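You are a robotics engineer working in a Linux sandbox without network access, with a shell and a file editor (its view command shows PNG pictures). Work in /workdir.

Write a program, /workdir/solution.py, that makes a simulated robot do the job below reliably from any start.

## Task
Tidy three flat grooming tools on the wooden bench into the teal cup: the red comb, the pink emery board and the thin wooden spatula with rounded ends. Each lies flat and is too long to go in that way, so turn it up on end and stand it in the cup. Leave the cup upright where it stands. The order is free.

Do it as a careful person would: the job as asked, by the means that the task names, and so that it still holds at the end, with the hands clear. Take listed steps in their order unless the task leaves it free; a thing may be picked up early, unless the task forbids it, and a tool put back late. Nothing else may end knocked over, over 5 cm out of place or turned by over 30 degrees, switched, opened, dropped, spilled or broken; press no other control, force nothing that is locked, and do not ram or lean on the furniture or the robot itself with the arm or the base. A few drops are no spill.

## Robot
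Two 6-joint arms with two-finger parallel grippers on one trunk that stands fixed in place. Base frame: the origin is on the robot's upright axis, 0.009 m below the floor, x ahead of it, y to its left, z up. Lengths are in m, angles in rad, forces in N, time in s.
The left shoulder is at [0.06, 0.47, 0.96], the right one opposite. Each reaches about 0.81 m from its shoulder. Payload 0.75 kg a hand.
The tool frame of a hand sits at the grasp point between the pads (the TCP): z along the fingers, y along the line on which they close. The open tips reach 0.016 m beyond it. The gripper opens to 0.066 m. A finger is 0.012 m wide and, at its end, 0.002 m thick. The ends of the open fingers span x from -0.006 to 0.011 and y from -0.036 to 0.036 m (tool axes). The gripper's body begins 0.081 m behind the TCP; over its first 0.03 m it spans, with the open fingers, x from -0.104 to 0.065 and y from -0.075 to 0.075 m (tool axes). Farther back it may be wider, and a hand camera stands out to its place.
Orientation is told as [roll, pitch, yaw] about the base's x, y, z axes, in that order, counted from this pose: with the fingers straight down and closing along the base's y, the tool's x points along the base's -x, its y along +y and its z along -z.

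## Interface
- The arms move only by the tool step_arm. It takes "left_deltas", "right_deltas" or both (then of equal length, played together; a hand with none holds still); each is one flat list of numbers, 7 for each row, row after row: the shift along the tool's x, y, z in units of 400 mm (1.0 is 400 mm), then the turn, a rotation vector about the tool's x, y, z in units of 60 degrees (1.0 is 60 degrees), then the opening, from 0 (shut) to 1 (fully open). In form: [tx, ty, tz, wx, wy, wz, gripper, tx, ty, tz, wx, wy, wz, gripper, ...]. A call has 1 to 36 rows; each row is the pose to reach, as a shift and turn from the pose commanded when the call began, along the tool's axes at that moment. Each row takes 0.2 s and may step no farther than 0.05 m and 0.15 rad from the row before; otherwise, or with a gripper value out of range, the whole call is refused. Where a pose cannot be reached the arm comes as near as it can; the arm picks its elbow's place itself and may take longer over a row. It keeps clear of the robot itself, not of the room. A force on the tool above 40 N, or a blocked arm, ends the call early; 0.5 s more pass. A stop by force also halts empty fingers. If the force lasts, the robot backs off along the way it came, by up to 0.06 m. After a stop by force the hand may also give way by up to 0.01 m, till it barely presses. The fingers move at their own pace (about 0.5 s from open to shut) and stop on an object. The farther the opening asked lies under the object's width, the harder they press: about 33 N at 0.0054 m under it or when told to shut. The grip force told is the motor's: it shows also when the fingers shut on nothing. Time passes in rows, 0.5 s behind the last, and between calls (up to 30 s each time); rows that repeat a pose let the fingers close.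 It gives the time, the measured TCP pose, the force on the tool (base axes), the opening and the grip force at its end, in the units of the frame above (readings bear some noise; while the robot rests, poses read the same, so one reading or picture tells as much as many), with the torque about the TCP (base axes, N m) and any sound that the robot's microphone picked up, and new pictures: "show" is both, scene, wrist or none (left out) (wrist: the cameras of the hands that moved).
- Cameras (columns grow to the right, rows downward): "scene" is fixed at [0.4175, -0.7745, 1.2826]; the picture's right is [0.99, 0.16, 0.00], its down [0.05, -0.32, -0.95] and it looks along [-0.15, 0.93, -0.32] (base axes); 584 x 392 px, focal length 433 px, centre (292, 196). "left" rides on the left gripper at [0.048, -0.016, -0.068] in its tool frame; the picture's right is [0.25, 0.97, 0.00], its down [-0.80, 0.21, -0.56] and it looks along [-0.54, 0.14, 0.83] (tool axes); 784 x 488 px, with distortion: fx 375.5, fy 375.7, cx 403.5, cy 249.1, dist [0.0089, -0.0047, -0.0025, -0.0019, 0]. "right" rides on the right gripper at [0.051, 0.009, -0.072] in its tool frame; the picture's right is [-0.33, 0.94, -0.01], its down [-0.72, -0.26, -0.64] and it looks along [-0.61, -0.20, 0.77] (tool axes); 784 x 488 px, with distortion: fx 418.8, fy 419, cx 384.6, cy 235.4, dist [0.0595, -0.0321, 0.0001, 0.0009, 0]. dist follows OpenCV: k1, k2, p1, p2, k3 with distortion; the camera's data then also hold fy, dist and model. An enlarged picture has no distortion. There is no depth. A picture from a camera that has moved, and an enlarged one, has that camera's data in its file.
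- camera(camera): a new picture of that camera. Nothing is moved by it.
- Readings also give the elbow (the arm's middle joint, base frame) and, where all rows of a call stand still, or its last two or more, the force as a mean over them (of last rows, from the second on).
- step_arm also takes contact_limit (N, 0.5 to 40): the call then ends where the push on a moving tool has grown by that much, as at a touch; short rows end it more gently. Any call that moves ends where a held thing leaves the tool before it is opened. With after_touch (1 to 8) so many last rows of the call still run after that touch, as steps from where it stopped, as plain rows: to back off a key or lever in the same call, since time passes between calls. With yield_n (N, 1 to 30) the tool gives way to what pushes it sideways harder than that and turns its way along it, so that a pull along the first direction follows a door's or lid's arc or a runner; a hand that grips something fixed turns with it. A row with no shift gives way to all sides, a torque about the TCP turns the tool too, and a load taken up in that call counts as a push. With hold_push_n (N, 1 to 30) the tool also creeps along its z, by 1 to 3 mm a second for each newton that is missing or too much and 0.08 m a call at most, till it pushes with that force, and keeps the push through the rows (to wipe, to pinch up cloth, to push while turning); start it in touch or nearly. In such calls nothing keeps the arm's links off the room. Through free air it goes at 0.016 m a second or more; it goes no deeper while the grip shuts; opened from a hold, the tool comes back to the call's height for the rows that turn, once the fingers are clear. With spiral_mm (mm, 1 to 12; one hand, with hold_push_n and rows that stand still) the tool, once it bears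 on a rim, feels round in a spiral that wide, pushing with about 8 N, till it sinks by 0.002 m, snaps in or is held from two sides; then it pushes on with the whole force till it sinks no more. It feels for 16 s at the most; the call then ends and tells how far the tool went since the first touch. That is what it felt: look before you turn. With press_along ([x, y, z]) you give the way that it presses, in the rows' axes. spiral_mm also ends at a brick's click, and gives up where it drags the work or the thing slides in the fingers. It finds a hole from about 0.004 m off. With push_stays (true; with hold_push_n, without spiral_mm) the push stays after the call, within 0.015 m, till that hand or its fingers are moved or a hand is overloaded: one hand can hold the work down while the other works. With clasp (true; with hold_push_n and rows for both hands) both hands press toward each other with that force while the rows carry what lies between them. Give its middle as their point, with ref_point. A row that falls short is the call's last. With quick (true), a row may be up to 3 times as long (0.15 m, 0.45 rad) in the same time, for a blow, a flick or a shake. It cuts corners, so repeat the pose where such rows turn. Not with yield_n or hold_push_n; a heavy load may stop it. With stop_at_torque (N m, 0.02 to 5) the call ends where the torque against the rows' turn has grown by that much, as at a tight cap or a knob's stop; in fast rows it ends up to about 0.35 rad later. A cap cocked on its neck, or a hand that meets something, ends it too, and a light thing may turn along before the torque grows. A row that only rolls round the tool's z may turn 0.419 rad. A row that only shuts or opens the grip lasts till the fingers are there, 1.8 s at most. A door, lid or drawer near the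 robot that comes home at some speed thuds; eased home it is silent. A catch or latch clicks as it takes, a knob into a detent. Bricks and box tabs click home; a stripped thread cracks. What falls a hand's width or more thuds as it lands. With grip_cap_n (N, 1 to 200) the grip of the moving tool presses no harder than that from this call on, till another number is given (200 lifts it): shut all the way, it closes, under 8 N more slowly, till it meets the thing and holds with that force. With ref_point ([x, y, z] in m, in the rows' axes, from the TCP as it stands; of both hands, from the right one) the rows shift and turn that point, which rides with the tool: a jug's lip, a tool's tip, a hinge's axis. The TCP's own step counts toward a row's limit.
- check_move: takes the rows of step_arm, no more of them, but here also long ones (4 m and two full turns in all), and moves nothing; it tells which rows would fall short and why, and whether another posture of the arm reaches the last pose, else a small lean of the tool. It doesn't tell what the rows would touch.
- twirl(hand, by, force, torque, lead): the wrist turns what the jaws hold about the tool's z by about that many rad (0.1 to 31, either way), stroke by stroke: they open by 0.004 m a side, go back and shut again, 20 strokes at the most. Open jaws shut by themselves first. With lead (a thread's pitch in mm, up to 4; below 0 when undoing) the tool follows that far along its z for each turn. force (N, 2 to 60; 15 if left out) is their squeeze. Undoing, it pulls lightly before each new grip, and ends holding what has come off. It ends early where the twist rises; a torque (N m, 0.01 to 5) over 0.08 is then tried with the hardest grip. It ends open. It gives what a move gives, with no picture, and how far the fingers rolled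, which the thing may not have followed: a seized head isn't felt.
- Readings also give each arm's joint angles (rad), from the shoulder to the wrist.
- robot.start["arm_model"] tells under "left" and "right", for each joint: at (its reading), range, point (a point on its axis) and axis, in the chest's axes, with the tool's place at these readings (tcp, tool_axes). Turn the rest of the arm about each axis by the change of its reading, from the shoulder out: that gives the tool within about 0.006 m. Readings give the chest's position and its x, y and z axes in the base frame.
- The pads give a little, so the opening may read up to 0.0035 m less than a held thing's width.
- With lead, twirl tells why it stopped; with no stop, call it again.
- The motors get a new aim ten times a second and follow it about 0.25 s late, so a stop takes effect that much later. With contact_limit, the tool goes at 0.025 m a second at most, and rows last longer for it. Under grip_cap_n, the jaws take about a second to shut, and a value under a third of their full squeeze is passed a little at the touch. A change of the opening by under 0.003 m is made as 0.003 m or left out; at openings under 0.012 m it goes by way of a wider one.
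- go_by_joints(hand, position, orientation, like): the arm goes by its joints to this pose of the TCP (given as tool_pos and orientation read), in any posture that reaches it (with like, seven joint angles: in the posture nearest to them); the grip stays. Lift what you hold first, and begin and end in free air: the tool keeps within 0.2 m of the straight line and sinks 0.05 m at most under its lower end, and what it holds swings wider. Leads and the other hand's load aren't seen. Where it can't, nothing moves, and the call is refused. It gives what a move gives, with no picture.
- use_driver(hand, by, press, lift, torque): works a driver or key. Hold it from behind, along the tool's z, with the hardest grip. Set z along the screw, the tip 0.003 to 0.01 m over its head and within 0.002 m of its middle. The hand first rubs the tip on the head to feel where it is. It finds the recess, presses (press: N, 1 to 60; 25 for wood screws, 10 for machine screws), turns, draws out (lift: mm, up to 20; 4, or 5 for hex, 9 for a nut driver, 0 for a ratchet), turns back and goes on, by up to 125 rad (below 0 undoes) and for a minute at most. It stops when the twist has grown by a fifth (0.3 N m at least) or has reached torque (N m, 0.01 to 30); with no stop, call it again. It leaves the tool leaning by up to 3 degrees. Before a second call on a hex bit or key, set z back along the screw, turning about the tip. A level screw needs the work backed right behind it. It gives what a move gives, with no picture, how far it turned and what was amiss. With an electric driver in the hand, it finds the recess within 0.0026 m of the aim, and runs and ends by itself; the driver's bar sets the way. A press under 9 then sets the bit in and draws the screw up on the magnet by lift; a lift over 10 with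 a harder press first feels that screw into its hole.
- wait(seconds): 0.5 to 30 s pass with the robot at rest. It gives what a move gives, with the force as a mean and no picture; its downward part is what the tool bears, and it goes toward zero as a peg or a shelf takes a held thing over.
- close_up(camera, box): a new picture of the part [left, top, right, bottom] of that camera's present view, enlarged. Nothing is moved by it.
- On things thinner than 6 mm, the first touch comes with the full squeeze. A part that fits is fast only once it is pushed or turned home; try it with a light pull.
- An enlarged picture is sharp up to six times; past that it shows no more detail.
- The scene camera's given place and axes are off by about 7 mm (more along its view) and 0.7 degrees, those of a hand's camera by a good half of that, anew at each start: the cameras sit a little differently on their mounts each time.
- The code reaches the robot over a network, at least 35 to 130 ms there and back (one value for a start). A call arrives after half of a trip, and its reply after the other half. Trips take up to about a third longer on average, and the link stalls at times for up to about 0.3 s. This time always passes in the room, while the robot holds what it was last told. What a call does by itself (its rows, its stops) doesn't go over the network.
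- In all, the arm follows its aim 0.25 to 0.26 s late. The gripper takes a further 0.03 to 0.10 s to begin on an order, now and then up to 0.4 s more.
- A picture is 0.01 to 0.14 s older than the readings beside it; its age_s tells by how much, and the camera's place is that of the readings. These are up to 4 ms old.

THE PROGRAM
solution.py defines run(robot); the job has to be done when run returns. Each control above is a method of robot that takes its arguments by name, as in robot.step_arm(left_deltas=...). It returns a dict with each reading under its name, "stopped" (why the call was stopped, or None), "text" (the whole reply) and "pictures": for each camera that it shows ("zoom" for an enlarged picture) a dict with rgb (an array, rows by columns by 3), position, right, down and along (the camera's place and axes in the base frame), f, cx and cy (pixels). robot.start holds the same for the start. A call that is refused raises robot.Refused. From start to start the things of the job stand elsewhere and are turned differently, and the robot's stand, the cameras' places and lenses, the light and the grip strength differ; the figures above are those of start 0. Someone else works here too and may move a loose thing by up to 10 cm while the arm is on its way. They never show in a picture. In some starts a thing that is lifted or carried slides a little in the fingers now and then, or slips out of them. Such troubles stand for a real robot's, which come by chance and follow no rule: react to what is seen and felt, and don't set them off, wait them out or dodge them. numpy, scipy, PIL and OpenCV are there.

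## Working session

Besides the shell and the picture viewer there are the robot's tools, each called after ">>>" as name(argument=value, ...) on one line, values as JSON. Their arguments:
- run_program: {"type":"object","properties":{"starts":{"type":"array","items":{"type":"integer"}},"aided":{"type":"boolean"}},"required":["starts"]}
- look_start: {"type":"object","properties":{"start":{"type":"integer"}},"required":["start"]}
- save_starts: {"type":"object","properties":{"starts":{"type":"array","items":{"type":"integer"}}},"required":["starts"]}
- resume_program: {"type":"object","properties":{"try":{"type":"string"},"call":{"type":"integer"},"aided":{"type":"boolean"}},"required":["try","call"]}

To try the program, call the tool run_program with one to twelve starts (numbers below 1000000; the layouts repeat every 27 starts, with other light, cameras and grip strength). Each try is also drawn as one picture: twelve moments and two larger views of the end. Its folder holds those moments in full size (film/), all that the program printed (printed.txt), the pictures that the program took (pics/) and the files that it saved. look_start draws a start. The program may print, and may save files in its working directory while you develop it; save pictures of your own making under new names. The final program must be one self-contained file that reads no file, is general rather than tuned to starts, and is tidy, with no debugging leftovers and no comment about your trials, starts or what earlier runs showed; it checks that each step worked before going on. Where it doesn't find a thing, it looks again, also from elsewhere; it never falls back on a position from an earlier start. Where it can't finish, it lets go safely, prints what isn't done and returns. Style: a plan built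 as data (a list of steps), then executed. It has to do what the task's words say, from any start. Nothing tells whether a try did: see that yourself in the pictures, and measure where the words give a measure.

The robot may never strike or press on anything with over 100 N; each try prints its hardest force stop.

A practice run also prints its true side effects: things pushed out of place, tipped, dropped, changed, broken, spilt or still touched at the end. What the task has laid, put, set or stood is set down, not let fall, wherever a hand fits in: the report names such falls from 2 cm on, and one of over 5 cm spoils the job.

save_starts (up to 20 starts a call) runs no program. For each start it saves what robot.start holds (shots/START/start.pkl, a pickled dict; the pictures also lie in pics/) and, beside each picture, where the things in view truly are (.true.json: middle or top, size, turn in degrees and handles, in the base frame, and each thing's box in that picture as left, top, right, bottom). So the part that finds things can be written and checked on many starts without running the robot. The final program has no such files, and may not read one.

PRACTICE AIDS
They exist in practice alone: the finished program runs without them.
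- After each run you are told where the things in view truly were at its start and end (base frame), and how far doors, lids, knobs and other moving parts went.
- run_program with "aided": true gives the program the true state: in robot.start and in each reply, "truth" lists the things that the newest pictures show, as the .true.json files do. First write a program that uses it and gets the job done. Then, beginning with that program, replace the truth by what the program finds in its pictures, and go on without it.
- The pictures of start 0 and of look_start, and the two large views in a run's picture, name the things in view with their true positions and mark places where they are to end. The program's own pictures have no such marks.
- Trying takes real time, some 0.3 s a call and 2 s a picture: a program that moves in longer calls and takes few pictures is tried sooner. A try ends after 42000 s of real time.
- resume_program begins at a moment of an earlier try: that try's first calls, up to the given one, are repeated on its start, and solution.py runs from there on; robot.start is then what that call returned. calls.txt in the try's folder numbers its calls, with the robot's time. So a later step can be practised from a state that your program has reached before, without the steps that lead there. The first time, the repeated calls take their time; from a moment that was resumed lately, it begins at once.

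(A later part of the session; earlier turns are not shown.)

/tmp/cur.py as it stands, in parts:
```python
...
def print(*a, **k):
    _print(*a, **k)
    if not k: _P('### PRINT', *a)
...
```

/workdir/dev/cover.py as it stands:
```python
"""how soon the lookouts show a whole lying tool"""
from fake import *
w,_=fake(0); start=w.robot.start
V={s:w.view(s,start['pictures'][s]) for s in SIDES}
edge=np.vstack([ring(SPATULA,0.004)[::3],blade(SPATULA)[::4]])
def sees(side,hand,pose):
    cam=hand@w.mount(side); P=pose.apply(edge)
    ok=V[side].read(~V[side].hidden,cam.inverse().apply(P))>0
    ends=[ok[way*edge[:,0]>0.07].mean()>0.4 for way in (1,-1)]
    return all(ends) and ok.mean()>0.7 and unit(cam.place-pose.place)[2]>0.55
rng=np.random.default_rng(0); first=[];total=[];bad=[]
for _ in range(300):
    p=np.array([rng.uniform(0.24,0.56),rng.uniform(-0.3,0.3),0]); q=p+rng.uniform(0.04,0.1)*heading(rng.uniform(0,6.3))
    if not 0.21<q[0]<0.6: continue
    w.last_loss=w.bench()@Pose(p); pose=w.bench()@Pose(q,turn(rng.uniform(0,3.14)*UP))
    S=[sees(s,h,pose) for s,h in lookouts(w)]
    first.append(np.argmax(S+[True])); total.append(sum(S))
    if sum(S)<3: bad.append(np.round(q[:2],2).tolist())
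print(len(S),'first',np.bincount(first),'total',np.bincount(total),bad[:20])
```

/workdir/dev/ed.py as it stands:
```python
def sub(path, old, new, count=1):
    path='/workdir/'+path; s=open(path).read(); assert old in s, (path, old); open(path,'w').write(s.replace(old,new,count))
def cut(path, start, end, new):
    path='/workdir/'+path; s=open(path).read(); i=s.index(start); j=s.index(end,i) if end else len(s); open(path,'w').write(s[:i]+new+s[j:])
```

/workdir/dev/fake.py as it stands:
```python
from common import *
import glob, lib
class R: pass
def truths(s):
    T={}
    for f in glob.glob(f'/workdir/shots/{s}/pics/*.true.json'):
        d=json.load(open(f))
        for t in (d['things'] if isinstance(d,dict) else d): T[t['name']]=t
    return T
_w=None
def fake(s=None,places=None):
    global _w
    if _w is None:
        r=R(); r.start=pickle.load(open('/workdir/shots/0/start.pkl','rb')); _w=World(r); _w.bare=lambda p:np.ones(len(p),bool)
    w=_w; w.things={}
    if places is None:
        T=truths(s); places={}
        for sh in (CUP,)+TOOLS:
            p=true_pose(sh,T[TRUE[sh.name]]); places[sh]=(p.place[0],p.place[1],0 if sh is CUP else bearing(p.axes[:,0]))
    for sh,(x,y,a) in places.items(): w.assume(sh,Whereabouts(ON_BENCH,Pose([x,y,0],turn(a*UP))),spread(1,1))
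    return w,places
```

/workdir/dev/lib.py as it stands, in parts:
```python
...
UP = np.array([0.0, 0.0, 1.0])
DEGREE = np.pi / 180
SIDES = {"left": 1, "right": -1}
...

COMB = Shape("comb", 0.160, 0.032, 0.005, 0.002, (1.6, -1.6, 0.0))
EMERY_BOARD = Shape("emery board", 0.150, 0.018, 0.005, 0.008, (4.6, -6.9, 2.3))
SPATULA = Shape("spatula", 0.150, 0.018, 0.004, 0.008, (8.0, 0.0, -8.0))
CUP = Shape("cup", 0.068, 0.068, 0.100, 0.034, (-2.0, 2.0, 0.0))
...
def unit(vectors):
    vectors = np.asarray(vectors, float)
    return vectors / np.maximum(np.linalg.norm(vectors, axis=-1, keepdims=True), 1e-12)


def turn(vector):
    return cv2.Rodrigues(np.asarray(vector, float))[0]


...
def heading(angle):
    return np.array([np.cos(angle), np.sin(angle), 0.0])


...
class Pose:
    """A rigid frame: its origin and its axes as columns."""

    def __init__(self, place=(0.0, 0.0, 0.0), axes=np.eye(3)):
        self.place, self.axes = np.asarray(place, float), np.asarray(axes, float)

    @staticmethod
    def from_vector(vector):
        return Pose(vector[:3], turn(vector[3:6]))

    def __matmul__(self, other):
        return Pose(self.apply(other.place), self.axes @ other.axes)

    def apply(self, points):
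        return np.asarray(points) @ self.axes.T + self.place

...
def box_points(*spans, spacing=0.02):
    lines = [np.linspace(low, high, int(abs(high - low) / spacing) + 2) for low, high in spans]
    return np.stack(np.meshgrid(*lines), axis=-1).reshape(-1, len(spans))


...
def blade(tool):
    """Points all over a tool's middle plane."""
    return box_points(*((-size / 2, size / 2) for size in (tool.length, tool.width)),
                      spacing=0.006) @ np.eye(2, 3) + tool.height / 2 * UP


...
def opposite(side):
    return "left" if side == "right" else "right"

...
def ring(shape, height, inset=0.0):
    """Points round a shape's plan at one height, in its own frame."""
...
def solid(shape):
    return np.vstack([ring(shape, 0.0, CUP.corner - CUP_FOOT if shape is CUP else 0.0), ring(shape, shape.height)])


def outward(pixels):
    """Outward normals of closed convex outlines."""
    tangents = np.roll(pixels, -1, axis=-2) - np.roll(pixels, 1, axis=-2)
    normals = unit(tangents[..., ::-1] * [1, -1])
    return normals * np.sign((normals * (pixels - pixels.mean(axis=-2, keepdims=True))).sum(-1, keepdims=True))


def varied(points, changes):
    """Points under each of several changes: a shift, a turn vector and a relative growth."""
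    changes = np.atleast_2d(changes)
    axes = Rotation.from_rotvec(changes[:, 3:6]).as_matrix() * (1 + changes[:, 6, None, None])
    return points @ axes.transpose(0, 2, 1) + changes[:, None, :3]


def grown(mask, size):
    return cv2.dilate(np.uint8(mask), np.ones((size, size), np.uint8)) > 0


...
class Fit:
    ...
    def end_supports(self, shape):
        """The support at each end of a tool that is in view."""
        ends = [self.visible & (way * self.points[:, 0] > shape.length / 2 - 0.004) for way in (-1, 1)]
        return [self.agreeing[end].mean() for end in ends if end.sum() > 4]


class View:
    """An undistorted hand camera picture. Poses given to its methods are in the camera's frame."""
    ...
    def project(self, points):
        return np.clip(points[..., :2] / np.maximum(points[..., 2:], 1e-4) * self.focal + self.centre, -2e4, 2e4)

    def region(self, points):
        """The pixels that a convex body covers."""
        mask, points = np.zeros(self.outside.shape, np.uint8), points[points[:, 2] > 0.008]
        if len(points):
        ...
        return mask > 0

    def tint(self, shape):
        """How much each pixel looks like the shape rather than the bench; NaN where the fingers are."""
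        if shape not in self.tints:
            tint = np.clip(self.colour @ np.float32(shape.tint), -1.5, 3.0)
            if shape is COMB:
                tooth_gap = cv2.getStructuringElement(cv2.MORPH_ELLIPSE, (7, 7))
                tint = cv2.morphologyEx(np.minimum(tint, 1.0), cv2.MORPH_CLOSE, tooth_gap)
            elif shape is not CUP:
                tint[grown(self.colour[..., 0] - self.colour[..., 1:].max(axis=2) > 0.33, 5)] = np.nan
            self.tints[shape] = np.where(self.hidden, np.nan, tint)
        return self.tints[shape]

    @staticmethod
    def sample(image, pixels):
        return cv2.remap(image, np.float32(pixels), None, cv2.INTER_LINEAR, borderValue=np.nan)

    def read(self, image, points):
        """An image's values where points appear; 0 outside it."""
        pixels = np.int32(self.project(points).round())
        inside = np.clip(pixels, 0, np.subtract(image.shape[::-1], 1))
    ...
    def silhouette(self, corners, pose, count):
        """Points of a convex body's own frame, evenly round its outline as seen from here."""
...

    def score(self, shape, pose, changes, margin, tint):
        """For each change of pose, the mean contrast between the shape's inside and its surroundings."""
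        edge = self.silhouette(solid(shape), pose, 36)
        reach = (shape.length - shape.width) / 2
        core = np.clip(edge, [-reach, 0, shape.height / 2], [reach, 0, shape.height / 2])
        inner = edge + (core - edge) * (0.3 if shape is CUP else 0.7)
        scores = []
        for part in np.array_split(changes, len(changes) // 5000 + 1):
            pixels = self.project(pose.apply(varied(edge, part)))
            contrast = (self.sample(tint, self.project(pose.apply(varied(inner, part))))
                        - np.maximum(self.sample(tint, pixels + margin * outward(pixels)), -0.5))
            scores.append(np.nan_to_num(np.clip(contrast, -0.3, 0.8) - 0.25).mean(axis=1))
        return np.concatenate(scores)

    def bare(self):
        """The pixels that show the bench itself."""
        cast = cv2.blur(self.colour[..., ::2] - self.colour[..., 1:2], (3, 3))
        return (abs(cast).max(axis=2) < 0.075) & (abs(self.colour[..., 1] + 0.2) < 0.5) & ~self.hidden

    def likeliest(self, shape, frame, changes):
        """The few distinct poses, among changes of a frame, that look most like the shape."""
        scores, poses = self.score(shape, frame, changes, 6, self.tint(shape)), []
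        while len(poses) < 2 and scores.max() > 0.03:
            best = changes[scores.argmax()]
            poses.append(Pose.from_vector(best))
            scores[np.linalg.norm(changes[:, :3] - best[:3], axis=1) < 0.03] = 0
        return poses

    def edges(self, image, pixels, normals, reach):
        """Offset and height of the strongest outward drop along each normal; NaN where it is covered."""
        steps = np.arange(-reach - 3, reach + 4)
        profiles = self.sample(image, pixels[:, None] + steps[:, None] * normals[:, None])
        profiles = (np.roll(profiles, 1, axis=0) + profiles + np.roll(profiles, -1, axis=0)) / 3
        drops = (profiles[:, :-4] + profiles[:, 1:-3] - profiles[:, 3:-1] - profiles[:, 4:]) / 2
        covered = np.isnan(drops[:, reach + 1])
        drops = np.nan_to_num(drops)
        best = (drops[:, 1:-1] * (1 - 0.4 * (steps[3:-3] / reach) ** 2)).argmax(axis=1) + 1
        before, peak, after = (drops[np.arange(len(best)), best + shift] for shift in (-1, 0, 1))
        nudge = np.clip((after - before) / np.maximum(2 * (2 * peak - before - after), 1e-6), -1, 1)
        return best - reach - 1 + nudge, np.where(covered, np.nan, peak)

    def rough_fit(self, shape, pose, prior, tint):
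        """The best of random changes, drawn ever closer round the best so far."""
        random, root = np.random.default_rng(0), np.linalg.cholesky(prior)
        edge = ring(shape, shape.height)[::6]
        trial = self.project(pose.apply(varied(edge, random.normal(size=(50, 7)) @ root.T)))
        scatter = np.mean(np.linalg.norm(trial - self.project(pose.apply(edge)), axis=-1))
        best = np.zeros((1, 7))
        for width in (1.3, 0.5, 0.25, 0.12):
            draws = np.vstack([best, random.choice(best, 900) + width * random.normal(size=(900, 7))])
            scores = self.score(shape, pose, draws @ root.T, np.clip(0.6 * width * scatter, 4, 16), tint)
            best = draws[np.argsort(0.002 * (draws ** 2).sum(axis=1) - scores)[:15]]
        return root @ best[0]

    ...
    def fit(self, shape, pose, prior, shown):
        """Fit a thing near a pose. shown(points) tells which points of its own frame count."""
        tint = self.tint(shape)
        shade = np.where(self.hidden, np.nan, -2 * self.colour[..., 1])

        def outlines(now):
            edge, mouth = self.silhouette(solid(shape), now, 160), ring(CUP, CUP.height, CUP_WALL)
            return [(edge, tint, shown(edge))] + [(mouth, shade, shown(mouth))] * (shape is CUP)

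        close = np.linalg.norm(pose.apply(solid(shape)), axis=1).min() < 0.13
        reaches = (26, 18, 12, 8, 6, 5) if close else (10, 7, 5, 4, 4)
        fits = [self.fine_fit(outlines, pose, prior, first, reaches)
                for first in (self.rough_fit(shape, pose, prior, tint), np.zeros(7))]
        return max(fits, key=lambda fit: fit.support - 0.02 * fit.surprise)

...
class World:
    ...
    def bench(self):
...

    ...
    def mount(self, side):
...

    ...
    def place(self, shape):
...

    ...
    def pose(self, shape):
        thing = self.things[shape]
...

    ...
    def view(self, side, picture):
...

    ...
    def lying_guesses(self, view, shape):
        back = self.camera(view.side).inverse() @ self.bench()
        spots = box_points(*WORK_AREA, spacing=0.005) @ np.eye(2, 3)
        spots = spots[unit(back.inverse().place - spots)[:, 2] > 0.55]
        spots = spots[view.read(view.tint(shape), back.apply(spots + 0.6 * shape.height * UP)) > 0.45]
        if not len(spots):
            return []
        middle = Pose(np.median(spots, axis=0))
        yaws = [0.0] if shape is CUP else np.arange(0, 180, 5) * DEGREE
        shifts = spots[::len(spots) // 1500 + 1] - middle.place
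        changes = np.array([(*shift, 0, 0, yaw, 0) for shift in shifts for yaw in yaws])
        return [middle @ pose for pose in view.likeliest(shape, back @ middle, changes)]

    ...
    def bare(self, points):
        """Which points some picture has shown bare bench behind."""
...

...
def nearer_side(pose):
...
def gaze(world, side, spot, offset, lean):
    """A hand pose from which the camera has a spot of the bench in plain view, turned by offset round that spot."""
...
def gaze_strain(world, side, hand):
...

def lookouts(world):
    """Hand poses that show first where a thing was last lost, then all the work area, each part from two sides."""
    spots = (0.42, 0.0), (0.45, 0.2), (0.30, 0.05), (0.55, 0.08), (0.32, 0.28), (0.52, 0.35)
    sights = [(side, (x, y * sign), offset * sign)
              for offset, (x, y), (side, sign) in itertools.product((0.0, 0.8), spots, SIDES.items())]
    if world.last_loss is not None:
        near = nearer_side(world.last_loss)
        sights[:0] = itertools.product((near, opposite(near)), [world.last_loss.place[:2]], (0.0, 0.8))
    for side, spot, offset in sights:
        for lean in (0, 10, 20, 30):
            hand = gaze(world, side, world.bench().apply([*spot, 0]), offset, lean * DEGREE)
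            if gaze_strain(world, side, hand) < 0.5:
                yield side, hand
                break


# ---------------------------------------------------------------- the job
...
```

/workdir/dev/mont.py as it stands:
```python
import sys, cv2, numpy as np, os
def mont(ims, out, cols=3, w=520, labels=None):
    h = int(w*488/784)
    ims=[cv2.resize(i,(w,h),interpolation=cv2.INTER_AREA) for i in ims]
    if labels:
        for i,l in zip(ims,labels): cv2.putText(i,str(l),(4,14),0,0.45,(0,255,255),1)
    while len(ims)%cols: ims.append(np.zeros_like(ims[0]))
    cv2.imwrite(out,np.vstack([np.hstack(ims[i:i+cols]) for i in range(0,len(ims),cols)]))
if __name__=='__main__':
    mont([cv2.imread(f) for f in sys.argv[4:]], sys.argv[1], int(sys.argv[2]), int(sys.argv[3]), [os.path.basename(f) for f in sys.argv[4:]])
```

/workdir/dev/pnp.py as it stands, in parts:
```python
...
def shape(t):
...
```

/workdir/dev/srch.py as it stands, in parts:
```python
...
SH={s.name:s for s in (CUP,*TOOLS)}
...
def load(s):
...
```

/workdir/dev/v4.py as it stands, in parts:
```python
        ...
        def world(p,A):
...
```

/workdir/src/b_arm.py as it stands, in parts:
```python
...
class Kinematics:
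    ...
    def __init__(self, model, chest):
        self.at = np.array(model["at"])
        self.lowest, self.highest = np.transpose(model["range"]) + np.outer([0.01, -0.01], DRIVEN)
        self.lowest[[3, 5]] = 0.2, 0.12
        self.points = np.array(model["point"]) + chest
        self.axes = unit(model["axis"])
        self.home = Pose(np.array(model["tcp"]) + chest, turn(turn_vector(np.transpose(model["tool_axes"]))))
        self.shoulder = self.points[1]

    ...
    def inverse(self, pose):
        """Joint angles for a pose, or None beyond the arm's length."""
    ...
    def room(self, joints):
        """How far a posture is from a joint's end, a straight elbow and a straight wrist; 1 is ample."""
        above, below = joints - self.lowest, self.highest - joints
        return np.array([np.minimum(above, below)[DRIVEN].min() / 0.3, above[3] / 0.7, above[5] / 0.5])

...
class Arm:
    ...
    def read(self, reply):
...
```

View /workdir/pics/a.png

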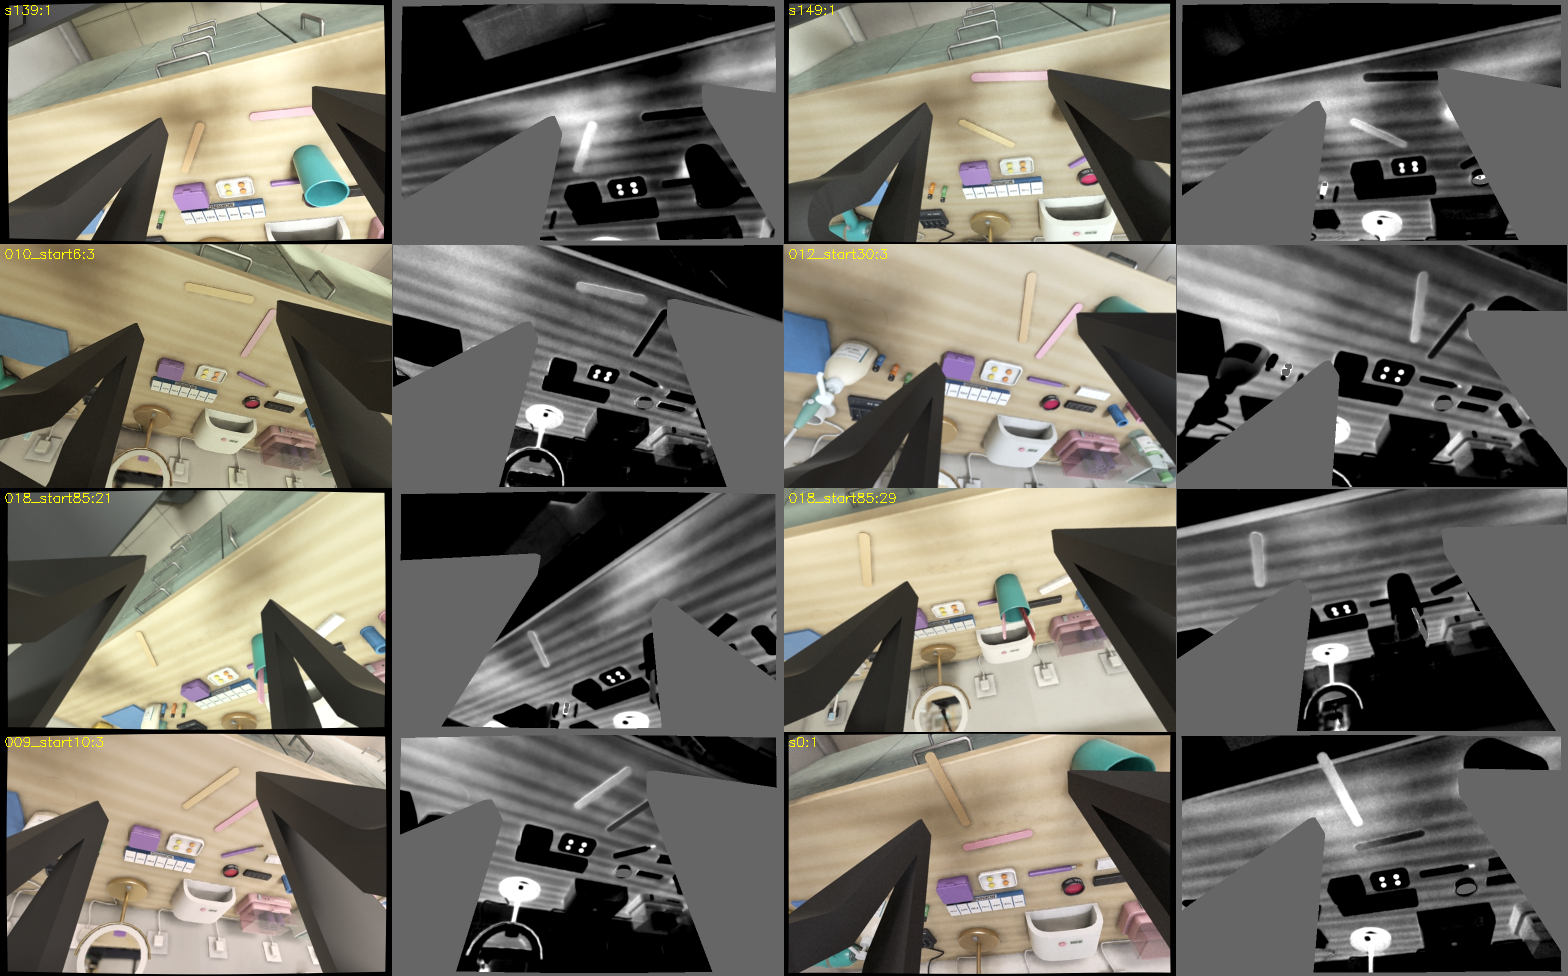

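```bash
cd /workdir/dev; cp -r ../src ../src_v2; python3 - <<'E'
from ed import *
cut('src/c_vision.py','    def score(self, shape','    def bare(self):','''    def score(self, shape, pose, changes, margin, end_weight=1):
        """For each change of pose, the mean contrast between the shape's inside and its surroundings."""
        edge, tint = self.silhouette(solid(shape), pose, 36), self.tint(shape)
        reach = (shape.length - shape.width) / 2
        core = np.clip(edge, [-reach, 0, shape.height / 2], [reach, 0, shape.height / 2])
        inner = edge + (core - edge) * (0.3 if shape is CUP else 0.7)
        weights, scores = np.where(abs(edge[:, 0]) >= reach, end_weight, 1), []
        for part in np.array_split(changes, len(changes) // 5000 + 1):
            pixels = self.project(pose.apply(varied(edge, part)))
            contrast = (self.sample(tint, self.project(pose.apply(varied(inner, part))))
                        - np.maximum(self.sample(tint, pixels + margin * outward(pixels)), -0.5))
            scores.append(np.nan_to_num(np.clip(contrast, -0.3, 0.8) - 0.25) @ weights / weights.sum())
        return np.concatenate(scores)

''')
cut('src/c_vision.py','    def likeliest(self','    def edges(self','''    def likeliest(self, shape, frame, changes, end_weight=1):
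        """The few distinct poses, among changes of a frame, that look most like the shape."""
        scores, poses = self.score(shape, frame, changes, 6, end_weight), []
        while len(poses) < 5 and scores.max() > 0.03:
            best = changes[scores.argmax()]
            poses.append(Pose.from_vector(best))
            scores[np.linalg.norm(changes[:, :3] - best[:3], axis=1) < 0.04] = 0
        return poses

''')
sub('src/c_vision.py','def rough_fit(self, shape, pose, prior, tint):','def rough_fit(self, shape, pose, prior):')
sub('src/c_vision.py','np.clip(0.6 * width * scatter, 4, 16), tint)','np.clip(0.6 * width * scatter, 4, 16))')
sub('src/c_vision.py','self.rough_fit(shape, pose, prior, tint)','self.rough_fit(shape, pose, prior)')
sub('src/e_world.py','view.likeliest(shape, back @ middle, changes)]','view.likeliest(shape, back @ middle, changes, end_weight=4)]')
E
cat ../src/[a-g]_*.py > lib.py; time python3 srch.py v1 spatula
```

```text
747
spatula visible 114 missed 6 support [0.72 0.92 0.95 0.99 1.  ] [('009_start10', 3, 0.95), ('012_start30', 3, 0.85), ('018_start85', 3, 0.72), ('018_start85', 26, 0.81), ('018_start85', 35, 0.69), ('018_start85', 39, 0.76)]
  false [(0.94, '014_start27', 0, 160, 0.5, 4.4, False), (0.8, '018_start95', 14, 138, 0.5, 2.0, False), (0.63, '018_start89', 3, 107, 0.82, 0.8, False), (0.6, '012_start35', 3, 121, 0.9, 0.8, False), (0.59, 's166', 1, 160, 1.0, 3.2, False), (0.59, '017_start66', 6, 160, 0.5, 3.0, False), (0.58, 's112', 1, 160, 1.0, 2.5, False), (0.58, '018_start85', 23, 138, 0.58, 0.7, False)]
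real	2m38.397s
user	5m9.232s
sys	0m4.010s
```

```bash
cd /workdir/dev; python3 - <<'E'
from ed import *
sub('src/c_vision.py','shape.length / 2 - 0.004) for way','shape.length / 2 - 0.0025) for way')
sub('src/c_vision.py','if end.sum() > 4]','if end.sum() > 3]')
E
cat ../src/[a-g]_*.py > lib.py
cat > /tmp/var2.py <<'E'
_init=View.__init__; _tint=View.tint
def init(self,picture,side,gap,hand,bench):
    _init(self,picture,side,gap,hand,bench)
    wood=self.region(bench.apply(box_points((0.30,0.56),(-0.45,0.45),(0,0))))&~self.hidden
    c=self.colour[wood if wood.sum()>2000 else ~self.hidden][::5]
    t=c@np.float32(SPATULA.tint); ok=(t>-1)&(t<2)&(abs(c[:,0]-c[:,1])<0.12)&(c[:,1]>-0.6)
    g,t=c[ok,1],t[ok]; o=np.argsort(g); G=[np.median(g[p]) for p in np.array_split(o,8)]; T=[np.median(t[p]) for p in np.array_split(o,8)]
    self.k=np.clip(np.polyfit(G[2:],T[2:],1)[0],-8,0); self.G=G; self.T=T
def tint(self,shape):
    if shape is SPATULA and shape not in self.tints:
        t=_tint(self,shape); g=self.colour[...,1]
        self.tints[shape]=np.float32(t-SHARE*self.k*np.clip(g,-0.15,0.15))
    return _tint(self,shape)
SHARE=0.7
View.__init__=init; View.tint=tint
E
python3 srch.py v2 spatula; python3 srch.py v3 spatula /tmp/var2.py
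```

```text
747
spatula visible 114 missed 7 support [0.72 0.92 0.95 0.99 1.  ] [('009_start10', 3, 0.95), ('010_start6', 3, 0.98), ('012_start30', 3, 0.85), ('018_start85', 3, 0.72), ('018_start85', 26, 0.81), ('018_start85', 35, 0.69), ('018_start85', 39, 0.76)]
  false [(0.63, '018_start89', 3, 107, 0.78, 0.8, False), (0.6, '012_start35', 3, 121, 0.89, 0.8, False), (0.59, 's166', 1, 160, 1.0, 3.2, False), (0.59, '017_start66', 6, 160, 0.5, 3.0, False), (0.58, 's112', 1, 160, 1.0, 2.5, False), (0.58, '018_start85', 23, 138, 0.6, 0.7, False), (0.53, '012_start15', 2, 160, 0.75, 3.7, False), (0.52, 's143', 0, 160, 0.8, 0.7, False)]
747
spatula visible 114 missed 1 support [0.96 0.98 1.   1.   1.  ] [('016_start54', 3, 0.97)]
  false [(1.0, '017_start33', 15, 160, 1.0, 3.6, True), (1.0, '017_start33', 15, 160, 1.0, 0.2, True), (1.0, '017_start33', 3, 160, 1.0, 3.7, True), (1.0, '017_start33', 3, 160, 1.0, 0.8, True), (1.0, '014_start33', 3, 160, 1.0, 3.7, True), (1.0, '014_start33', 3, 160, 1.0, 0.7, True), (1.0, '014_start33', 3, 155, 1.0, 3.5, True), (0.74, 's123', 1, 137, 1.0, 1.0, False)]
```

```bash
cd /workdir/dev; cat > sv.py <<'E'
from srch import *
from mont import mont
if os.environ.get('VAR'): exec(open(os.environ['VAR']).read())
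ims=[];labs=[]; res=pickle.load(open('/tmp/sr_%s.pkl'%sys.argv[1],'rb')); shape=SH[sys.argv[2]]
g=lambda a,lo,hi:cv2.cvtColor(np.uint8(np.clip((np.nan_to_num(a)-lo)/(hi-lo),0,1)*255),cv2.COLOR_GRAY2BGR)
for a in sys.argv[3:]:
    n,i=a.split(':'); s=pickle.load(open('snaps/%s.pkl'%n,'rb'))[int(i)]; w,v=load(s); c=s['pic']
    rgb=cv2.undistort(cv2.imdecode(c['rgb'],1)[...,::-1],np.array([[c['f'],0,c['cx']],[0,c['fy'],c['cy']],[0,0,1]]),np.array(c['dist'],float))
    for r in res:
        if r[:3]==(n,int(i),shape.name):
            for C in r[4]:
                if C['s']>0.7:
                    print(a,C['s'],np.round(C['e'],2),round(C['u'],1),C['ok'],C['good'])
                    for p,ag in list(zip(C['px'],C['ag']))[::3]: cv2.circle(rgb,np.int32(p),2,(0,160,0) if ag else (0,0,255),-1)
    ims+=[rgb,g(v.tint(shape),-1,1.5)]; labs+=[a,'']
mont(ims,'/workdir/pics/a.png',4,392,labs)
E
VAR=/tmp/var2.py python3 sv.py v3 spatula 017_start33:15 017_start33:3 s123:1 016_start54:3
```

```text
017_start33:15 1.0 [1. 1.] 0.2 True False
017_start33:15 1.0 [1. 1.] 3.6 True False
017_start33:3 1.0 [1. 1.] 0.8 True False
017_start33:3 1.0 [1.] 3.6 False False
017_start33:3 1.0 [1. 1.] 3.7 True False
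s123:1 1.0 [1. 1.] 0.7 True True
s123:1 1.0 [1. 1.] 1.6 True True
s123:1 0.7372262773722628 [1. 1.] 1.0 False False
s123:1 1.0 [1. 1.] 2.5 True True
016_start54:3 0.96875 [0.38 1.  ] 1.0 False True
016_start54:3 0.9735099337748344 [0.5] 3.8 False True
```

View /workdir/pics/a.png

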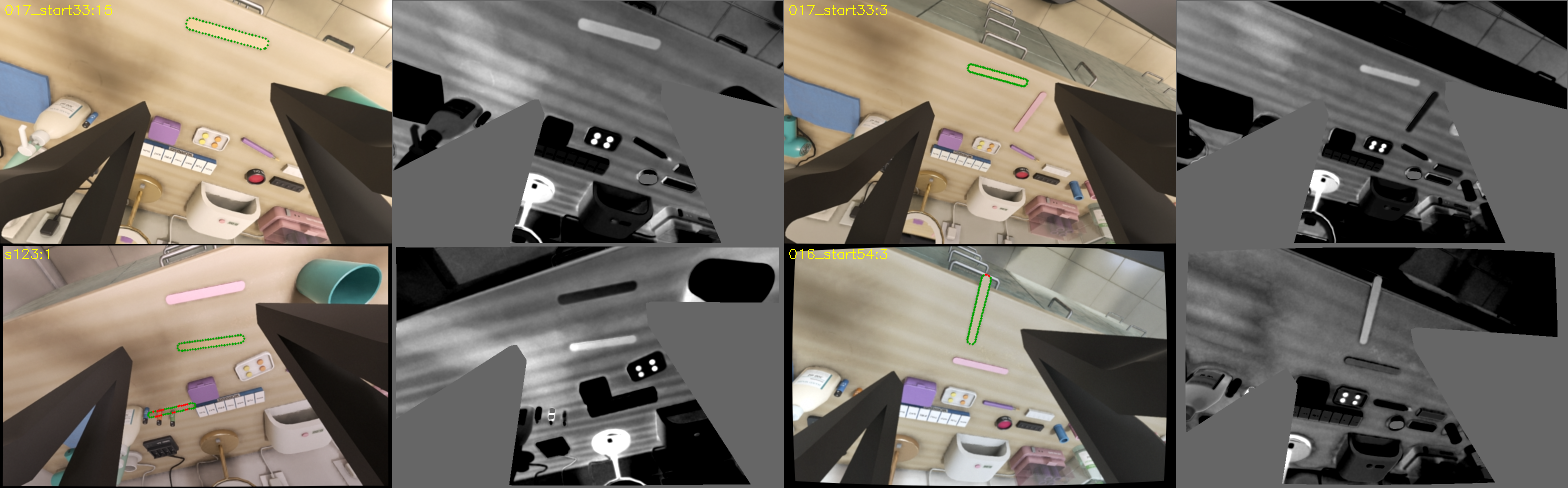

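```bash
cd /workdir/dev; python3 - <<'E'
from srch import *
exec(open('/tmp/var2.py').read())
K={}
for f in sorted(glob.glob('snaps/*.pkl')):
    S=pickle.load(open(f,'rb'))[:4]
    K[f[6:-4]]=[load(s)[1].k for s in S]
print(np.percentile(sum(K.values(),[]),[0,5,25,50,75,95,100]).round(1),np.round(K['018_start85'],1))
E
for k in 2.0 3.0; do cat > /tmp/var3.py <<E
_tint=View.tint
def tint(self,shape):
    if shape is SPATULA and shape not in self.tints:
        self.tints[shape]=np.float32(_tint(self,shape)+$k*np.clip(self.colour[...,1],-0.15,0.15))
    return _tint(self,shape)
View.tint=tint
E
python3 srch.py f$k spatula /tmp/var3.py | cut -c1-900; done
```

```text
[-8.  -6.  -4.3 -3.6 -3.  -2.3 -1.9] [-3.8 -4.5 -4.1 -6.2]
747
spatula visible 114 missed 1 support [0.9  0.97 0.99 1.   1.  ] [('018_start85', 35, 0.75)]
  false [(1.0, '017_start33', 15, 160, 1.0, 1.2, True), (1.0, '017_start33', 3, 160, 1.0, 3.6, True), (1.0, '017_start33', 3, 160, 1.0, 0.7, True), (1.0, '014_start33', 3, 160, 1.0, 0.7, True), (1.0, '014_start33', 3, 155, 1.0, 3.5, True), (0.74, 's123', 1, 137, 1.0, 1.0, False), (0.6, '012_start35', 3, 121, 0.89, 0.8, False), (0.57, 's166', 1, 160, 1.0, 2.4, False)]
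747
spatula visible 114 missed 1 support [0.93 0.98 1.   1.   1.  ] [('018_start85', 35, 0.86)]
  false [(1.0, '017_start33', 15, 160, 1.0, 3.7, True), (1.0, '017_start33', 15, 160, 1.0, 0.6, True), (1.0, '017_start33', 3, 160, 1.0, 0.3, True), (1.0, '014_start33', 3, 160, 1.0, 3.9, True), (1.0, '014_start33', 3, 160, 1.0, 0.3, True), (1.0, '014_start33', 3, 155, 1.0, 3.5, True), (0.75, 's123', 1, 137, 1.0, 1.0, False), (0.61, '012_start35', 3, 124, 0.89, 1.3, False)]
```

```bash
cd /workdir/dev; cat ../src_v2/[a-g]_*.py > lib.py; python3 shadow.py base2 | cut -c1-260 | head -3
```

```text
lower n 414 xy [1.4 2.5 3.2 4.4] z [-2.2 -1.   1.5  3.9  4.7] unseen 6
surprise n 3228 [ 0.7  1.4  2.4 10.8] 6 3
scales [ 1.4 -1.8 -0.7 -0.6] z bias [np.float64(1.8), np.float64(1.6), np.float64(1.1)] comb support [77.5 81.8 91.5 97.6]
```

```bash
cd /workdir/dev; python3 - <<'E'
from ed import *
cut('src/c_vision.py','    def tint(self, shape):','    @staticmethod\n    def sample','''    def tint(self, shape):
        """How much each pixel looks like the shape rather than the bench; NaN where that cannot be told.

        The comb's teeth are merged. Grain and soft shadows would pass for the spatula, but they are also darker.
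        """
        if shape not in self.tints:
            tint = np.clip(self.colour @ np.float32(shape.tint), -1.5, 3.0)
            if shape is COMB:
                tooth_gap = cv2.getStructuringElement(cv2.MORPH_ELLIPSE, (7, 7))
                tint = cv2.morphologyEx(np.minimum(tint, 1.0), cv2.MORPH_CLOSE, tooth_gap)
            if shape is SPATULA:
                tint += 3 * np.clip(self.colour[..., 1], -0.15, 0.15)
            if shape in (SPATULA, EMERY_BOARD):
                comb_red = self.colour[..., 0] - self.colour[..., 1:].max(axis=2) > 0.33
                tint[grown(comb_red, 5)] = np.nan
            self.tints[shape] = np.where(self.hidden, np.nan, tint)
        return self.tints[shape]

''')
E
cat ../src/[a-g]_*.py > lib.py; python3 shadow.py new | cut -c1-260
cat > cmp.py <<'E'
import pickle,sys,numpy as np
for name in ('spatula','emery board','comb','cup'):
  for kind in ('bench','own','watch','cup'):
    out=''
    for tag in sys.argv[1:]:
        res=pickle.load(open('/tmp/sh_%s.pkl'%tag,'rb'))
        S=[f[5] for x in res for f in x[2] if f[1]==name and f[4]>40 and kind==('bench' if 'bench' in f[2] else 'cup' if 'cup' in f[2] else 'own' if f[2]==f[3] else 'watch')]
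        if S: out+='  %s n%d %s'%(tag,len(S),np.percentile(S,[0,2,10,25,50]).round(2))
    if out: print(name[:2],kind,out)
E
python3 cmp.py base2 new
```

```text
lower n 414 xy [1.4 2.5 3.  4.4] z [-2.2 -0.6  1.6  4.   5. ] unseen 7
surprise n 3274 [ 0.7  1.4  2.3 10.4] 7 4
scales [ 1.4 -1.8 -0.6 -0.9] z bias [np.float64(1.9), np.float64(1.6), np.float64(1.4)] comb support [75.6 81.8 91.2 97.6]
009_start4 [(79, 'co', 'l', 4.1)] []
010_start37 [(9, 'em', 'l', 4.2)] []
016_start54 [(157, 'em', 'r', 6.1)] []
016_start59 [(43, 'co', 'r', 5.3), (198, 'sp', 'r', 10.4)] []
017_start58 [(101, 'sp', 'l', 5.1), (103, 'sp', 'l', 4.1)] []
sp bench   base2 n633 [0.   0.81 0.95 0.99 1.  ]  new n663 [0.   0.84 0.97 1.   1.  ]
sp own   base2 n102 [0.8  0.84 0.9  0.93 0.96]  new n102 [0.86 0.87 0.92 0.94 1.  ]
sp watch   base2 n207 [0.69 0.76 0.82 0.89 0.95]  new n206 [0.71 0.78 0.83 0.89 0.95]
sp cup   base2 n71 [0.67 0.7  0.8  0.88 0.93]  new n72 [0.6  0.79 0.85 0.9  0.97]
em bench   base2 n432 [0.   0.93 1.   1.   1.  ]  new n432 [0.   0.92 1.   1.   1.  ]
em own   base2 n102 [0.74 0.83 0.89 0.95 1.  ]  new n102 [0.7  0.84 0.9  0.95 1.  ]
em watch   base2 n195 [0.77 0.84 0.93 0.99 1.  ]  new n195 [0.77 0.84 0.93 0.99 1.  ]
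em cup   base2 n357 [0.42 0.71 0.89 0.96 1.  ]  new n359 [0.41 0.73 0.89 0.96 1.  ]
co bench   base2 n179 [0.   0.   0.92 0.98 1.  ]  new n179 [0.   0.   0.92 0.98 1.  ]
co own   base2 n102 [0.78 0.82 0.91 0.95 0.96]  new n102 [0.78 0.82 0.91 0.95 0.96]
co watch   base2 n199 [0.78 0.82 0.92 0.96 0.99]  new n199 [0.76 0.82 0.92 0.96 0.99]
co cup   base2 n796 [0.17 0.66 0.88 0.97 1.  ]  new n796 [0.19 0.67 0.88 0.97 1.  ]
cu bench   base2 n1215 [0.47 0.79 0.89 0.94 0.97]  new n1214 [0.46 0.79 0.89 0.94 0.97]
```

```bash
cd /workdir/dev; time python3 srch.py all "comb,emery board,cup" | cut -c1-1100
```

```text
2241
comb visible 89 missed 1 support [0.98 1.   1.   1.   1.  ] [('018_start85', 4, 0.86)]
  false [(1.0, '018_start82', 0, 132, 1.0, 1.1, True), (1.0, '018_start82', 0, 131, 1.0, 3.8, True)]
cup visible 67 missed 0 support [0.82 0.88 0.9  0.93 0.95] []
  false []
emery board visible 88 missed 0 support [1. 1. 1. 1. 1.] []
  false [(0.81, '018_start89', 6, 148, 0.5, 2.3, False), (0.7, '012_start13', 17, 110, 0.5, 1.4, False), (0.67, '017_start58', 11, 152, 0.5, 2.6, False), (0.59, 's113', 0, 160, 0.78, 4.5, False), (0.58, 's4', 1, 160, 1.0, 1.1, False), (0.56, 's140', 0, 160, 0.78, 4.3, False), (0.56, 's123', 0, 160, 0.5, 2.9, False), (0.55, 's8', 0, 160, 0.67, 4.4, False)]
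real	3m42.606s
user	7m15.483s
sys	0m4.024s
```

```bash
cd /workdir/dev; python3 sv.py all comb 018_start82:0 018_start85:4; head -5 ../runs/018_start82/dbg.txt
```

```text
018_start82:0 1.0 [1. 1.] 1.1 True False
018_start82:0 1.0 [1. 1.] 3.8 True False
018_start82:0 1.0 [1. 1.] 4.9 False False
018_start85:4 0.85625 [1. 1.] 1.0 False True
0   look l ['cu'] ?cu n83 s0.99 u0.5 
0   look r ['cu', 'em', 'sp'] ?em n160 s1.00 u1.0 | ?sp n146 s1.00 u0.8 
0 CLEAR_HANDS None t 0
5   look l ['cu', 'co'] ?co n160 s1.00 u0.7 
6   look r ['em', 'sp']  
```

View /workdir/pics/a.png

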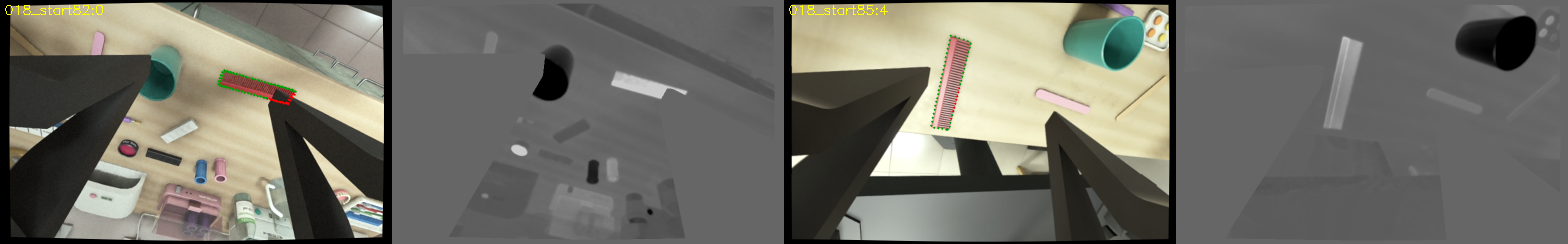

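```bash
cd /workdir/dev; python3 - <<'E'
from ed import *
sub('src/a_head.py','(1.6, -1.6, 0.0)','(2.0, -2.0, 0.0)')
cut('src/f_plan.py','def lookouts(world):',None,'''def lookouts(world):
    """Hand poses that show first where a thing was last lost, then all the work area, each part from two sides."""
    spots = (0.42, 0.0), (0.35, 0.22), (0.28, 0.03), (0.22, 0.22), (0.48, 0.22), (0.55, 0.05), (0.3, 0.38), (0.48, 0.38)
    sights = [(side, (x, y * sign), offset * sign)
              for offset, (x, y), (side, sign) in itertools.product((0.0, 0.8), spots, SIDES.items())]
    if world.last_loss is not None:
        near, (x, y, _) = nearer_side(world.last_loss), world.last_loss.place
        sights[:0] = [(side, (x - nearer, y), offset * SIDES[side]) for side in (near, opposite(near))
                      for nearer, offset in ((0.1, 0.6), (0.03, 0.0), (0.0, 1.2))]
    for side, spot, offset in sights:
        for lean in (0, 10, -10, 20, -20, 30):
            hand = gaze(world, side, world.bench().apply([*spot, 0]), offset, lean * DEGREE)
            if gaze_strain(world, side, hand) < 0.5:
                yield side, hand
                break
''')
sub('src/b_arm.py','self.lowest[[3, 5]] = 0.2, 0.12','self.lowest[[3, 5]] = 0.35, 0.12')
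sub('src/b_arm.py','above[3] / 0.7','above[3] / 0.55')
E
cat ../src/[a-g]_*.py > lib.py; python3 cover.py; python3 t4.py
```

```text
29 first [241  17   9   3   3   1   1   1   0   0   0   0   0   0   0   0   0   0   0   0   0   1   0   0   0   0   0   3] total [ 3  4 19 16 21 17 19 14 19 27 30 27 24 26  9  3  2] [[0.29, -0.11], [0.21, 0.29], [0.23, -0.01], [0.28, -0.04], [0.23, 0.03], [0.28, -0.16], [0.24, -0.24], [0.31, -0.14], [0.3, -0.05], [0.21, -0.19], [0.32, -0.17], [0.24, -0.17], [0.26, -0.04], [0.26, -0.07], [0.24, -0.06], [0.22, -0.14], [0.28, 0.03], [0.22, -0.3], [0.22, 0.05], [0.26, -0.29]]
0 co l l27 g0.1 az-110/-1 s0 a0 t99 f99 st0.0 | em r l27 g0.0 az20/-1 s0 a0 t10 f31 st0.0 | sp r l27 g0.0 az110/-1 s0 a-6 t10 f24 st0.0 5s
1 co l l27 g0.0 az-110/-1 s0 a0 t99 f99 st0.0 | em r l12 g0.7 az20/-1 s0 a0 t10 f31 st0.0 | sp r l19 g0.2 az110/-1 s0 a-6 t10 f24 st0.0 6s
2 co l l19 g0.2 az-110/-1 s0 a0 t99 f99 st0.0 | em r l27 g0.0 az20/-1 s0 a0 t10 f31 st0.0 | sp r l27 g0.0 az110/-1 s0 a-6 t10 f24 st0.0 5s
3 co l l27 g0.0 az-110/-1 s0 a0 t99 f99 st0.0 | em r l12 g1.1 az119/-1 s0 a0 t10 f31 st0.0 | sp r l27 g0.0 az0/-1 s0 a-6 t11 f26 st0.0 5s
4 co l l27 g0.0 az-90/-1 s30 a6 t99 f99 st0.2 | em r l27 g0.0 az90/-1 s30 a-6 t22 f50 st0.1 | sp r l27 g0.0 az20/-1 s0 a6 t7 f20 st0.1 4s
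5 co l l27 g0.0 az-20/1 s0 a0 t99 f99 st0.0 | em l l27 g0.1 az-90/-1 s0 a-6 t11 f26 st0.0 | sp r l27 g0.0 az29/-1 s0 a0 t11 f31 st0.0 5s
6 co l l27 g0.0 az-110/-1 s0 a0 t99 f99 st0.0 | em r l27 g0.0 az100/-1 s0 a-6 t13 f39 st0.0 | sp r l27 g0.0 az20/-1 s0 a0 t8 f21 st0.0 5s
7 co l l27 g0.0 az-100/-1 s15 a0 t99 f99 st0.1 | em r l27 g0.0 az100/-1 s15 a-6 t16 f43 st0.0 | sp r l27 g0.0 az10/-1 s0 a-6 t10 f24 st0.0 5s
8 co l l27 g0.0 az-10/1 s15 a0 t99 f99 st0.0 | em l l27 g0.1 az-80/-1 s0 a-6 t11 f26 st0.0 | sp r l19 g0.2 az20/-1 s0 a-6 t12 f25 st0.0 5s
9 co l l27 g0.0 az-100/-1 s30 a0 t99 f99 st0.2 | em r l27 g0.0 az90/-1 s15 a-6 t19 f47 st0.0 | sp r l27 g0.0 az0/-1 s15 a-6 t9 f22 st0.0 4s
10 co l l27 g0.0 az-110/-1 s0 a0 t99 f99 st0.0 | em r l27 g1.9 az100/-1 s15 a-6 t13 f39 st0.0 | sp r l27 g0.0 az29/-1 s0 a6 t10 f20 st0.0 4s
11 co l l27 g0.0 az-90/-1 s0 a0 t99 f99 st0.0 | em r l27 g0.0 az119/-1 s0 a-6 t13 f39 st0.0 | sp r l19 g0.2 az20/-1 s0 a-6 t11 f26 st0.0 5s
12 co l l27 g0.1 az-20/1 s0 a0 t99 f99 st0.0 | SHIFT l i0.090 l26 [0. 0.] | em l l27 g0.0 az-90/-1 s0 a-6 t11 f26 st0.0 | sp r l19 g0.2 az29/-1 s0 a0 t11 f31 st0.0 7s
13 co l l19 g0.2 az-110/-1 s0 a0 t99 f99 st0.0 | em r l27 g0.0 az100/-1 s15 a-6 t13 f39 st0.0 | sp r l27 g0.0 az20/-1 s0 a0 t8 f21 st0.0 4s
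14 co l l27 g0.0 az-100/-1 s0 a0 t99 f99 st0.0 | em r l27 g0.0 az100/-1 s0 a-6 t16 f43 st0.0 | sp r l27 g0.1 az10/-1 s0 a-6 t10 f24 st0.0 5s
15 co l l27 g0.0 az-100/-1 s0 a0 t99 f99 st0.0 | em r l27 g0.0 az110/-1 s0 a-6 t13 f39 st0.0 | sp r l27 g0.0 az10/-1 s0 a-6 t11 f26 st0.0 5s
```

```bash
cd /workdir/dev; cat > cover2.py <<'E'
from fake import *
w,_=fake(0); start=w.robot.start
V={s:w.view(s,start['pictures'][s]) for s in SIDES}
edge=np.vstack([ring(SPATULA,0.004)[::3],blade(SPATULA)[::4]])
rng=np.random.default_rng(0)
def sees(side,hand,P):
    cam=hand@w.mount(side)
    ok=(V[side].read(~V[side].hidden,cam.inverse().apply(P.reshape(-1,3)))>0).reshape(P.shape[:2])
    return (ok[:,edge[:,0]>0.07].mean(1)>0.6)&(ok[:,edge[:,0]<-0.07].mean(1)>0.6)&(ok.mean(1)>0.7)&(unit(cam.place-P.mean(1))[:,2]>0.6)
def pose(side,spot,offset):
    for lean in (0,10,-10,20,30):
        hand=gaze(w,side,w.bench().apply([*spot,0]),offset,lean*DEGREE)
        if gaze_strain(w,side,hand)<0.5: return hand
def tools(Q): return np.array([(w.bench()@Pose(q,turn(rng.uniform(0,3.14)*UP))).apply(edge) for q in Q])
Q=np.column_stack([rng.uniform(0.22,0.62,600),rng.uniform(-0.42,0.42,600),np.zeros(600)]); P=tools(Q)
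C={}
for x,y,o in itertools.product((0.25,0.32,0.4,0.48,0.55),(0,0.1,0.2,0.3,0.4),(-1.6,-0.8,0,0.8,1.6)):
    H=[(s,pose(s,(x,y*g),o*g)) for s,g in SIDES.items()]
    if all(h for _,h in H): C[x,y,o]=sum(sees(s,h,P).astype(int) for s,h in H)
n=np.zeros(len(Q))
for k in range(12):
    b=min(C,key=lambda c:(0.3**(n+C[c])).sum()); n+=C.pop(b); print(b,np.bincount(n.astype(int))[:4],pose('left',b[:2],b[2]).place.round(2))
L=np.column_stack([rng.uniform(0.27,0.56,60),rng.uniform(-0.3,0.3,60),np.zeros(60)])
PP=[tools([q for q in (p+rng.uniform(0.03,0.1)*heading(rng.uniform(0,6.3)) for _ in range(30)) if q[0]>0.22]) for p in L]
C={}
for far,dx,o in itertools.product((0,1),(0,0.05,0.1),(-1.6,-0.8,0,0.8,1.6)):
    out=[]
    for p,P in zip(L,PP):
        s=nearer_side(Pose(p)); s=opposite(s) if far else s; h=pose(s,(p[0]-dx,p[1]),o*SIDES[s]); out.append(sees(s,h,P) if h else np.zeros(len(P)))
    C[far,dx,o]=np.concatenate(out)
n=0
for k in range(5):
    b=min(C,key=lambda c:(0.15**(n+C[c])).sum()); n=n+C.pop(b); print(b,np.bincount(n.astype(int))[:4])
E
python3 cover2.py
```

```text
(0.25, 0.2, 0.8) [195 405] [0.2 0.2 1.1]
(0.25, 0.2, 0) [ 53 286 246  15] [0.2 0.3 1.1]
(0.25, 0.1, 1.6) [ 27 117 285 164] [0.2 0.1 1.1]
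(0.48, 0.4, -1.6) [ 19  70 127 246] [0.5 0.4 1.1]
(0.25, 0.4, -0.8) [  7  36 135 147] [0.2 0.5 1.1]
(0.25, 0.3, 0.8) [  3  26  77 143] [0.2 0.3 1.1]
(0.25, 0.1, -0.8) [  0  11  52 118] [0.3 0.2 1.1]
(0.32, 0.2, 0.8) [ 0  6 31 80] [0.2 0.2 1.1]
(0.25, 0.2, 1.6) [ 0  0 22 70] [0.2 0.2 1.1]
(0.32, 0.1, 0.8) [ 0  0 10 36] [0.2 0.1 1.1]
(0.32, 0.3, -1.6) [ 0  0  3 25] [0.4 0.4 1.1]
(0.32, 0.2, 1.6) [ 0  0  0 15] [0.3 0.1 1.1]
(1, 0, 0) [ 460 1288]
(0, 0.05, -0.8) [103 853 792]
(1, 0.05, 0) [ 34 449 646 619]
(0, 0.05, 0.8) [ 11 227 557 632]
(1, 0.05, -0.8) [  2  94 507 649]
```

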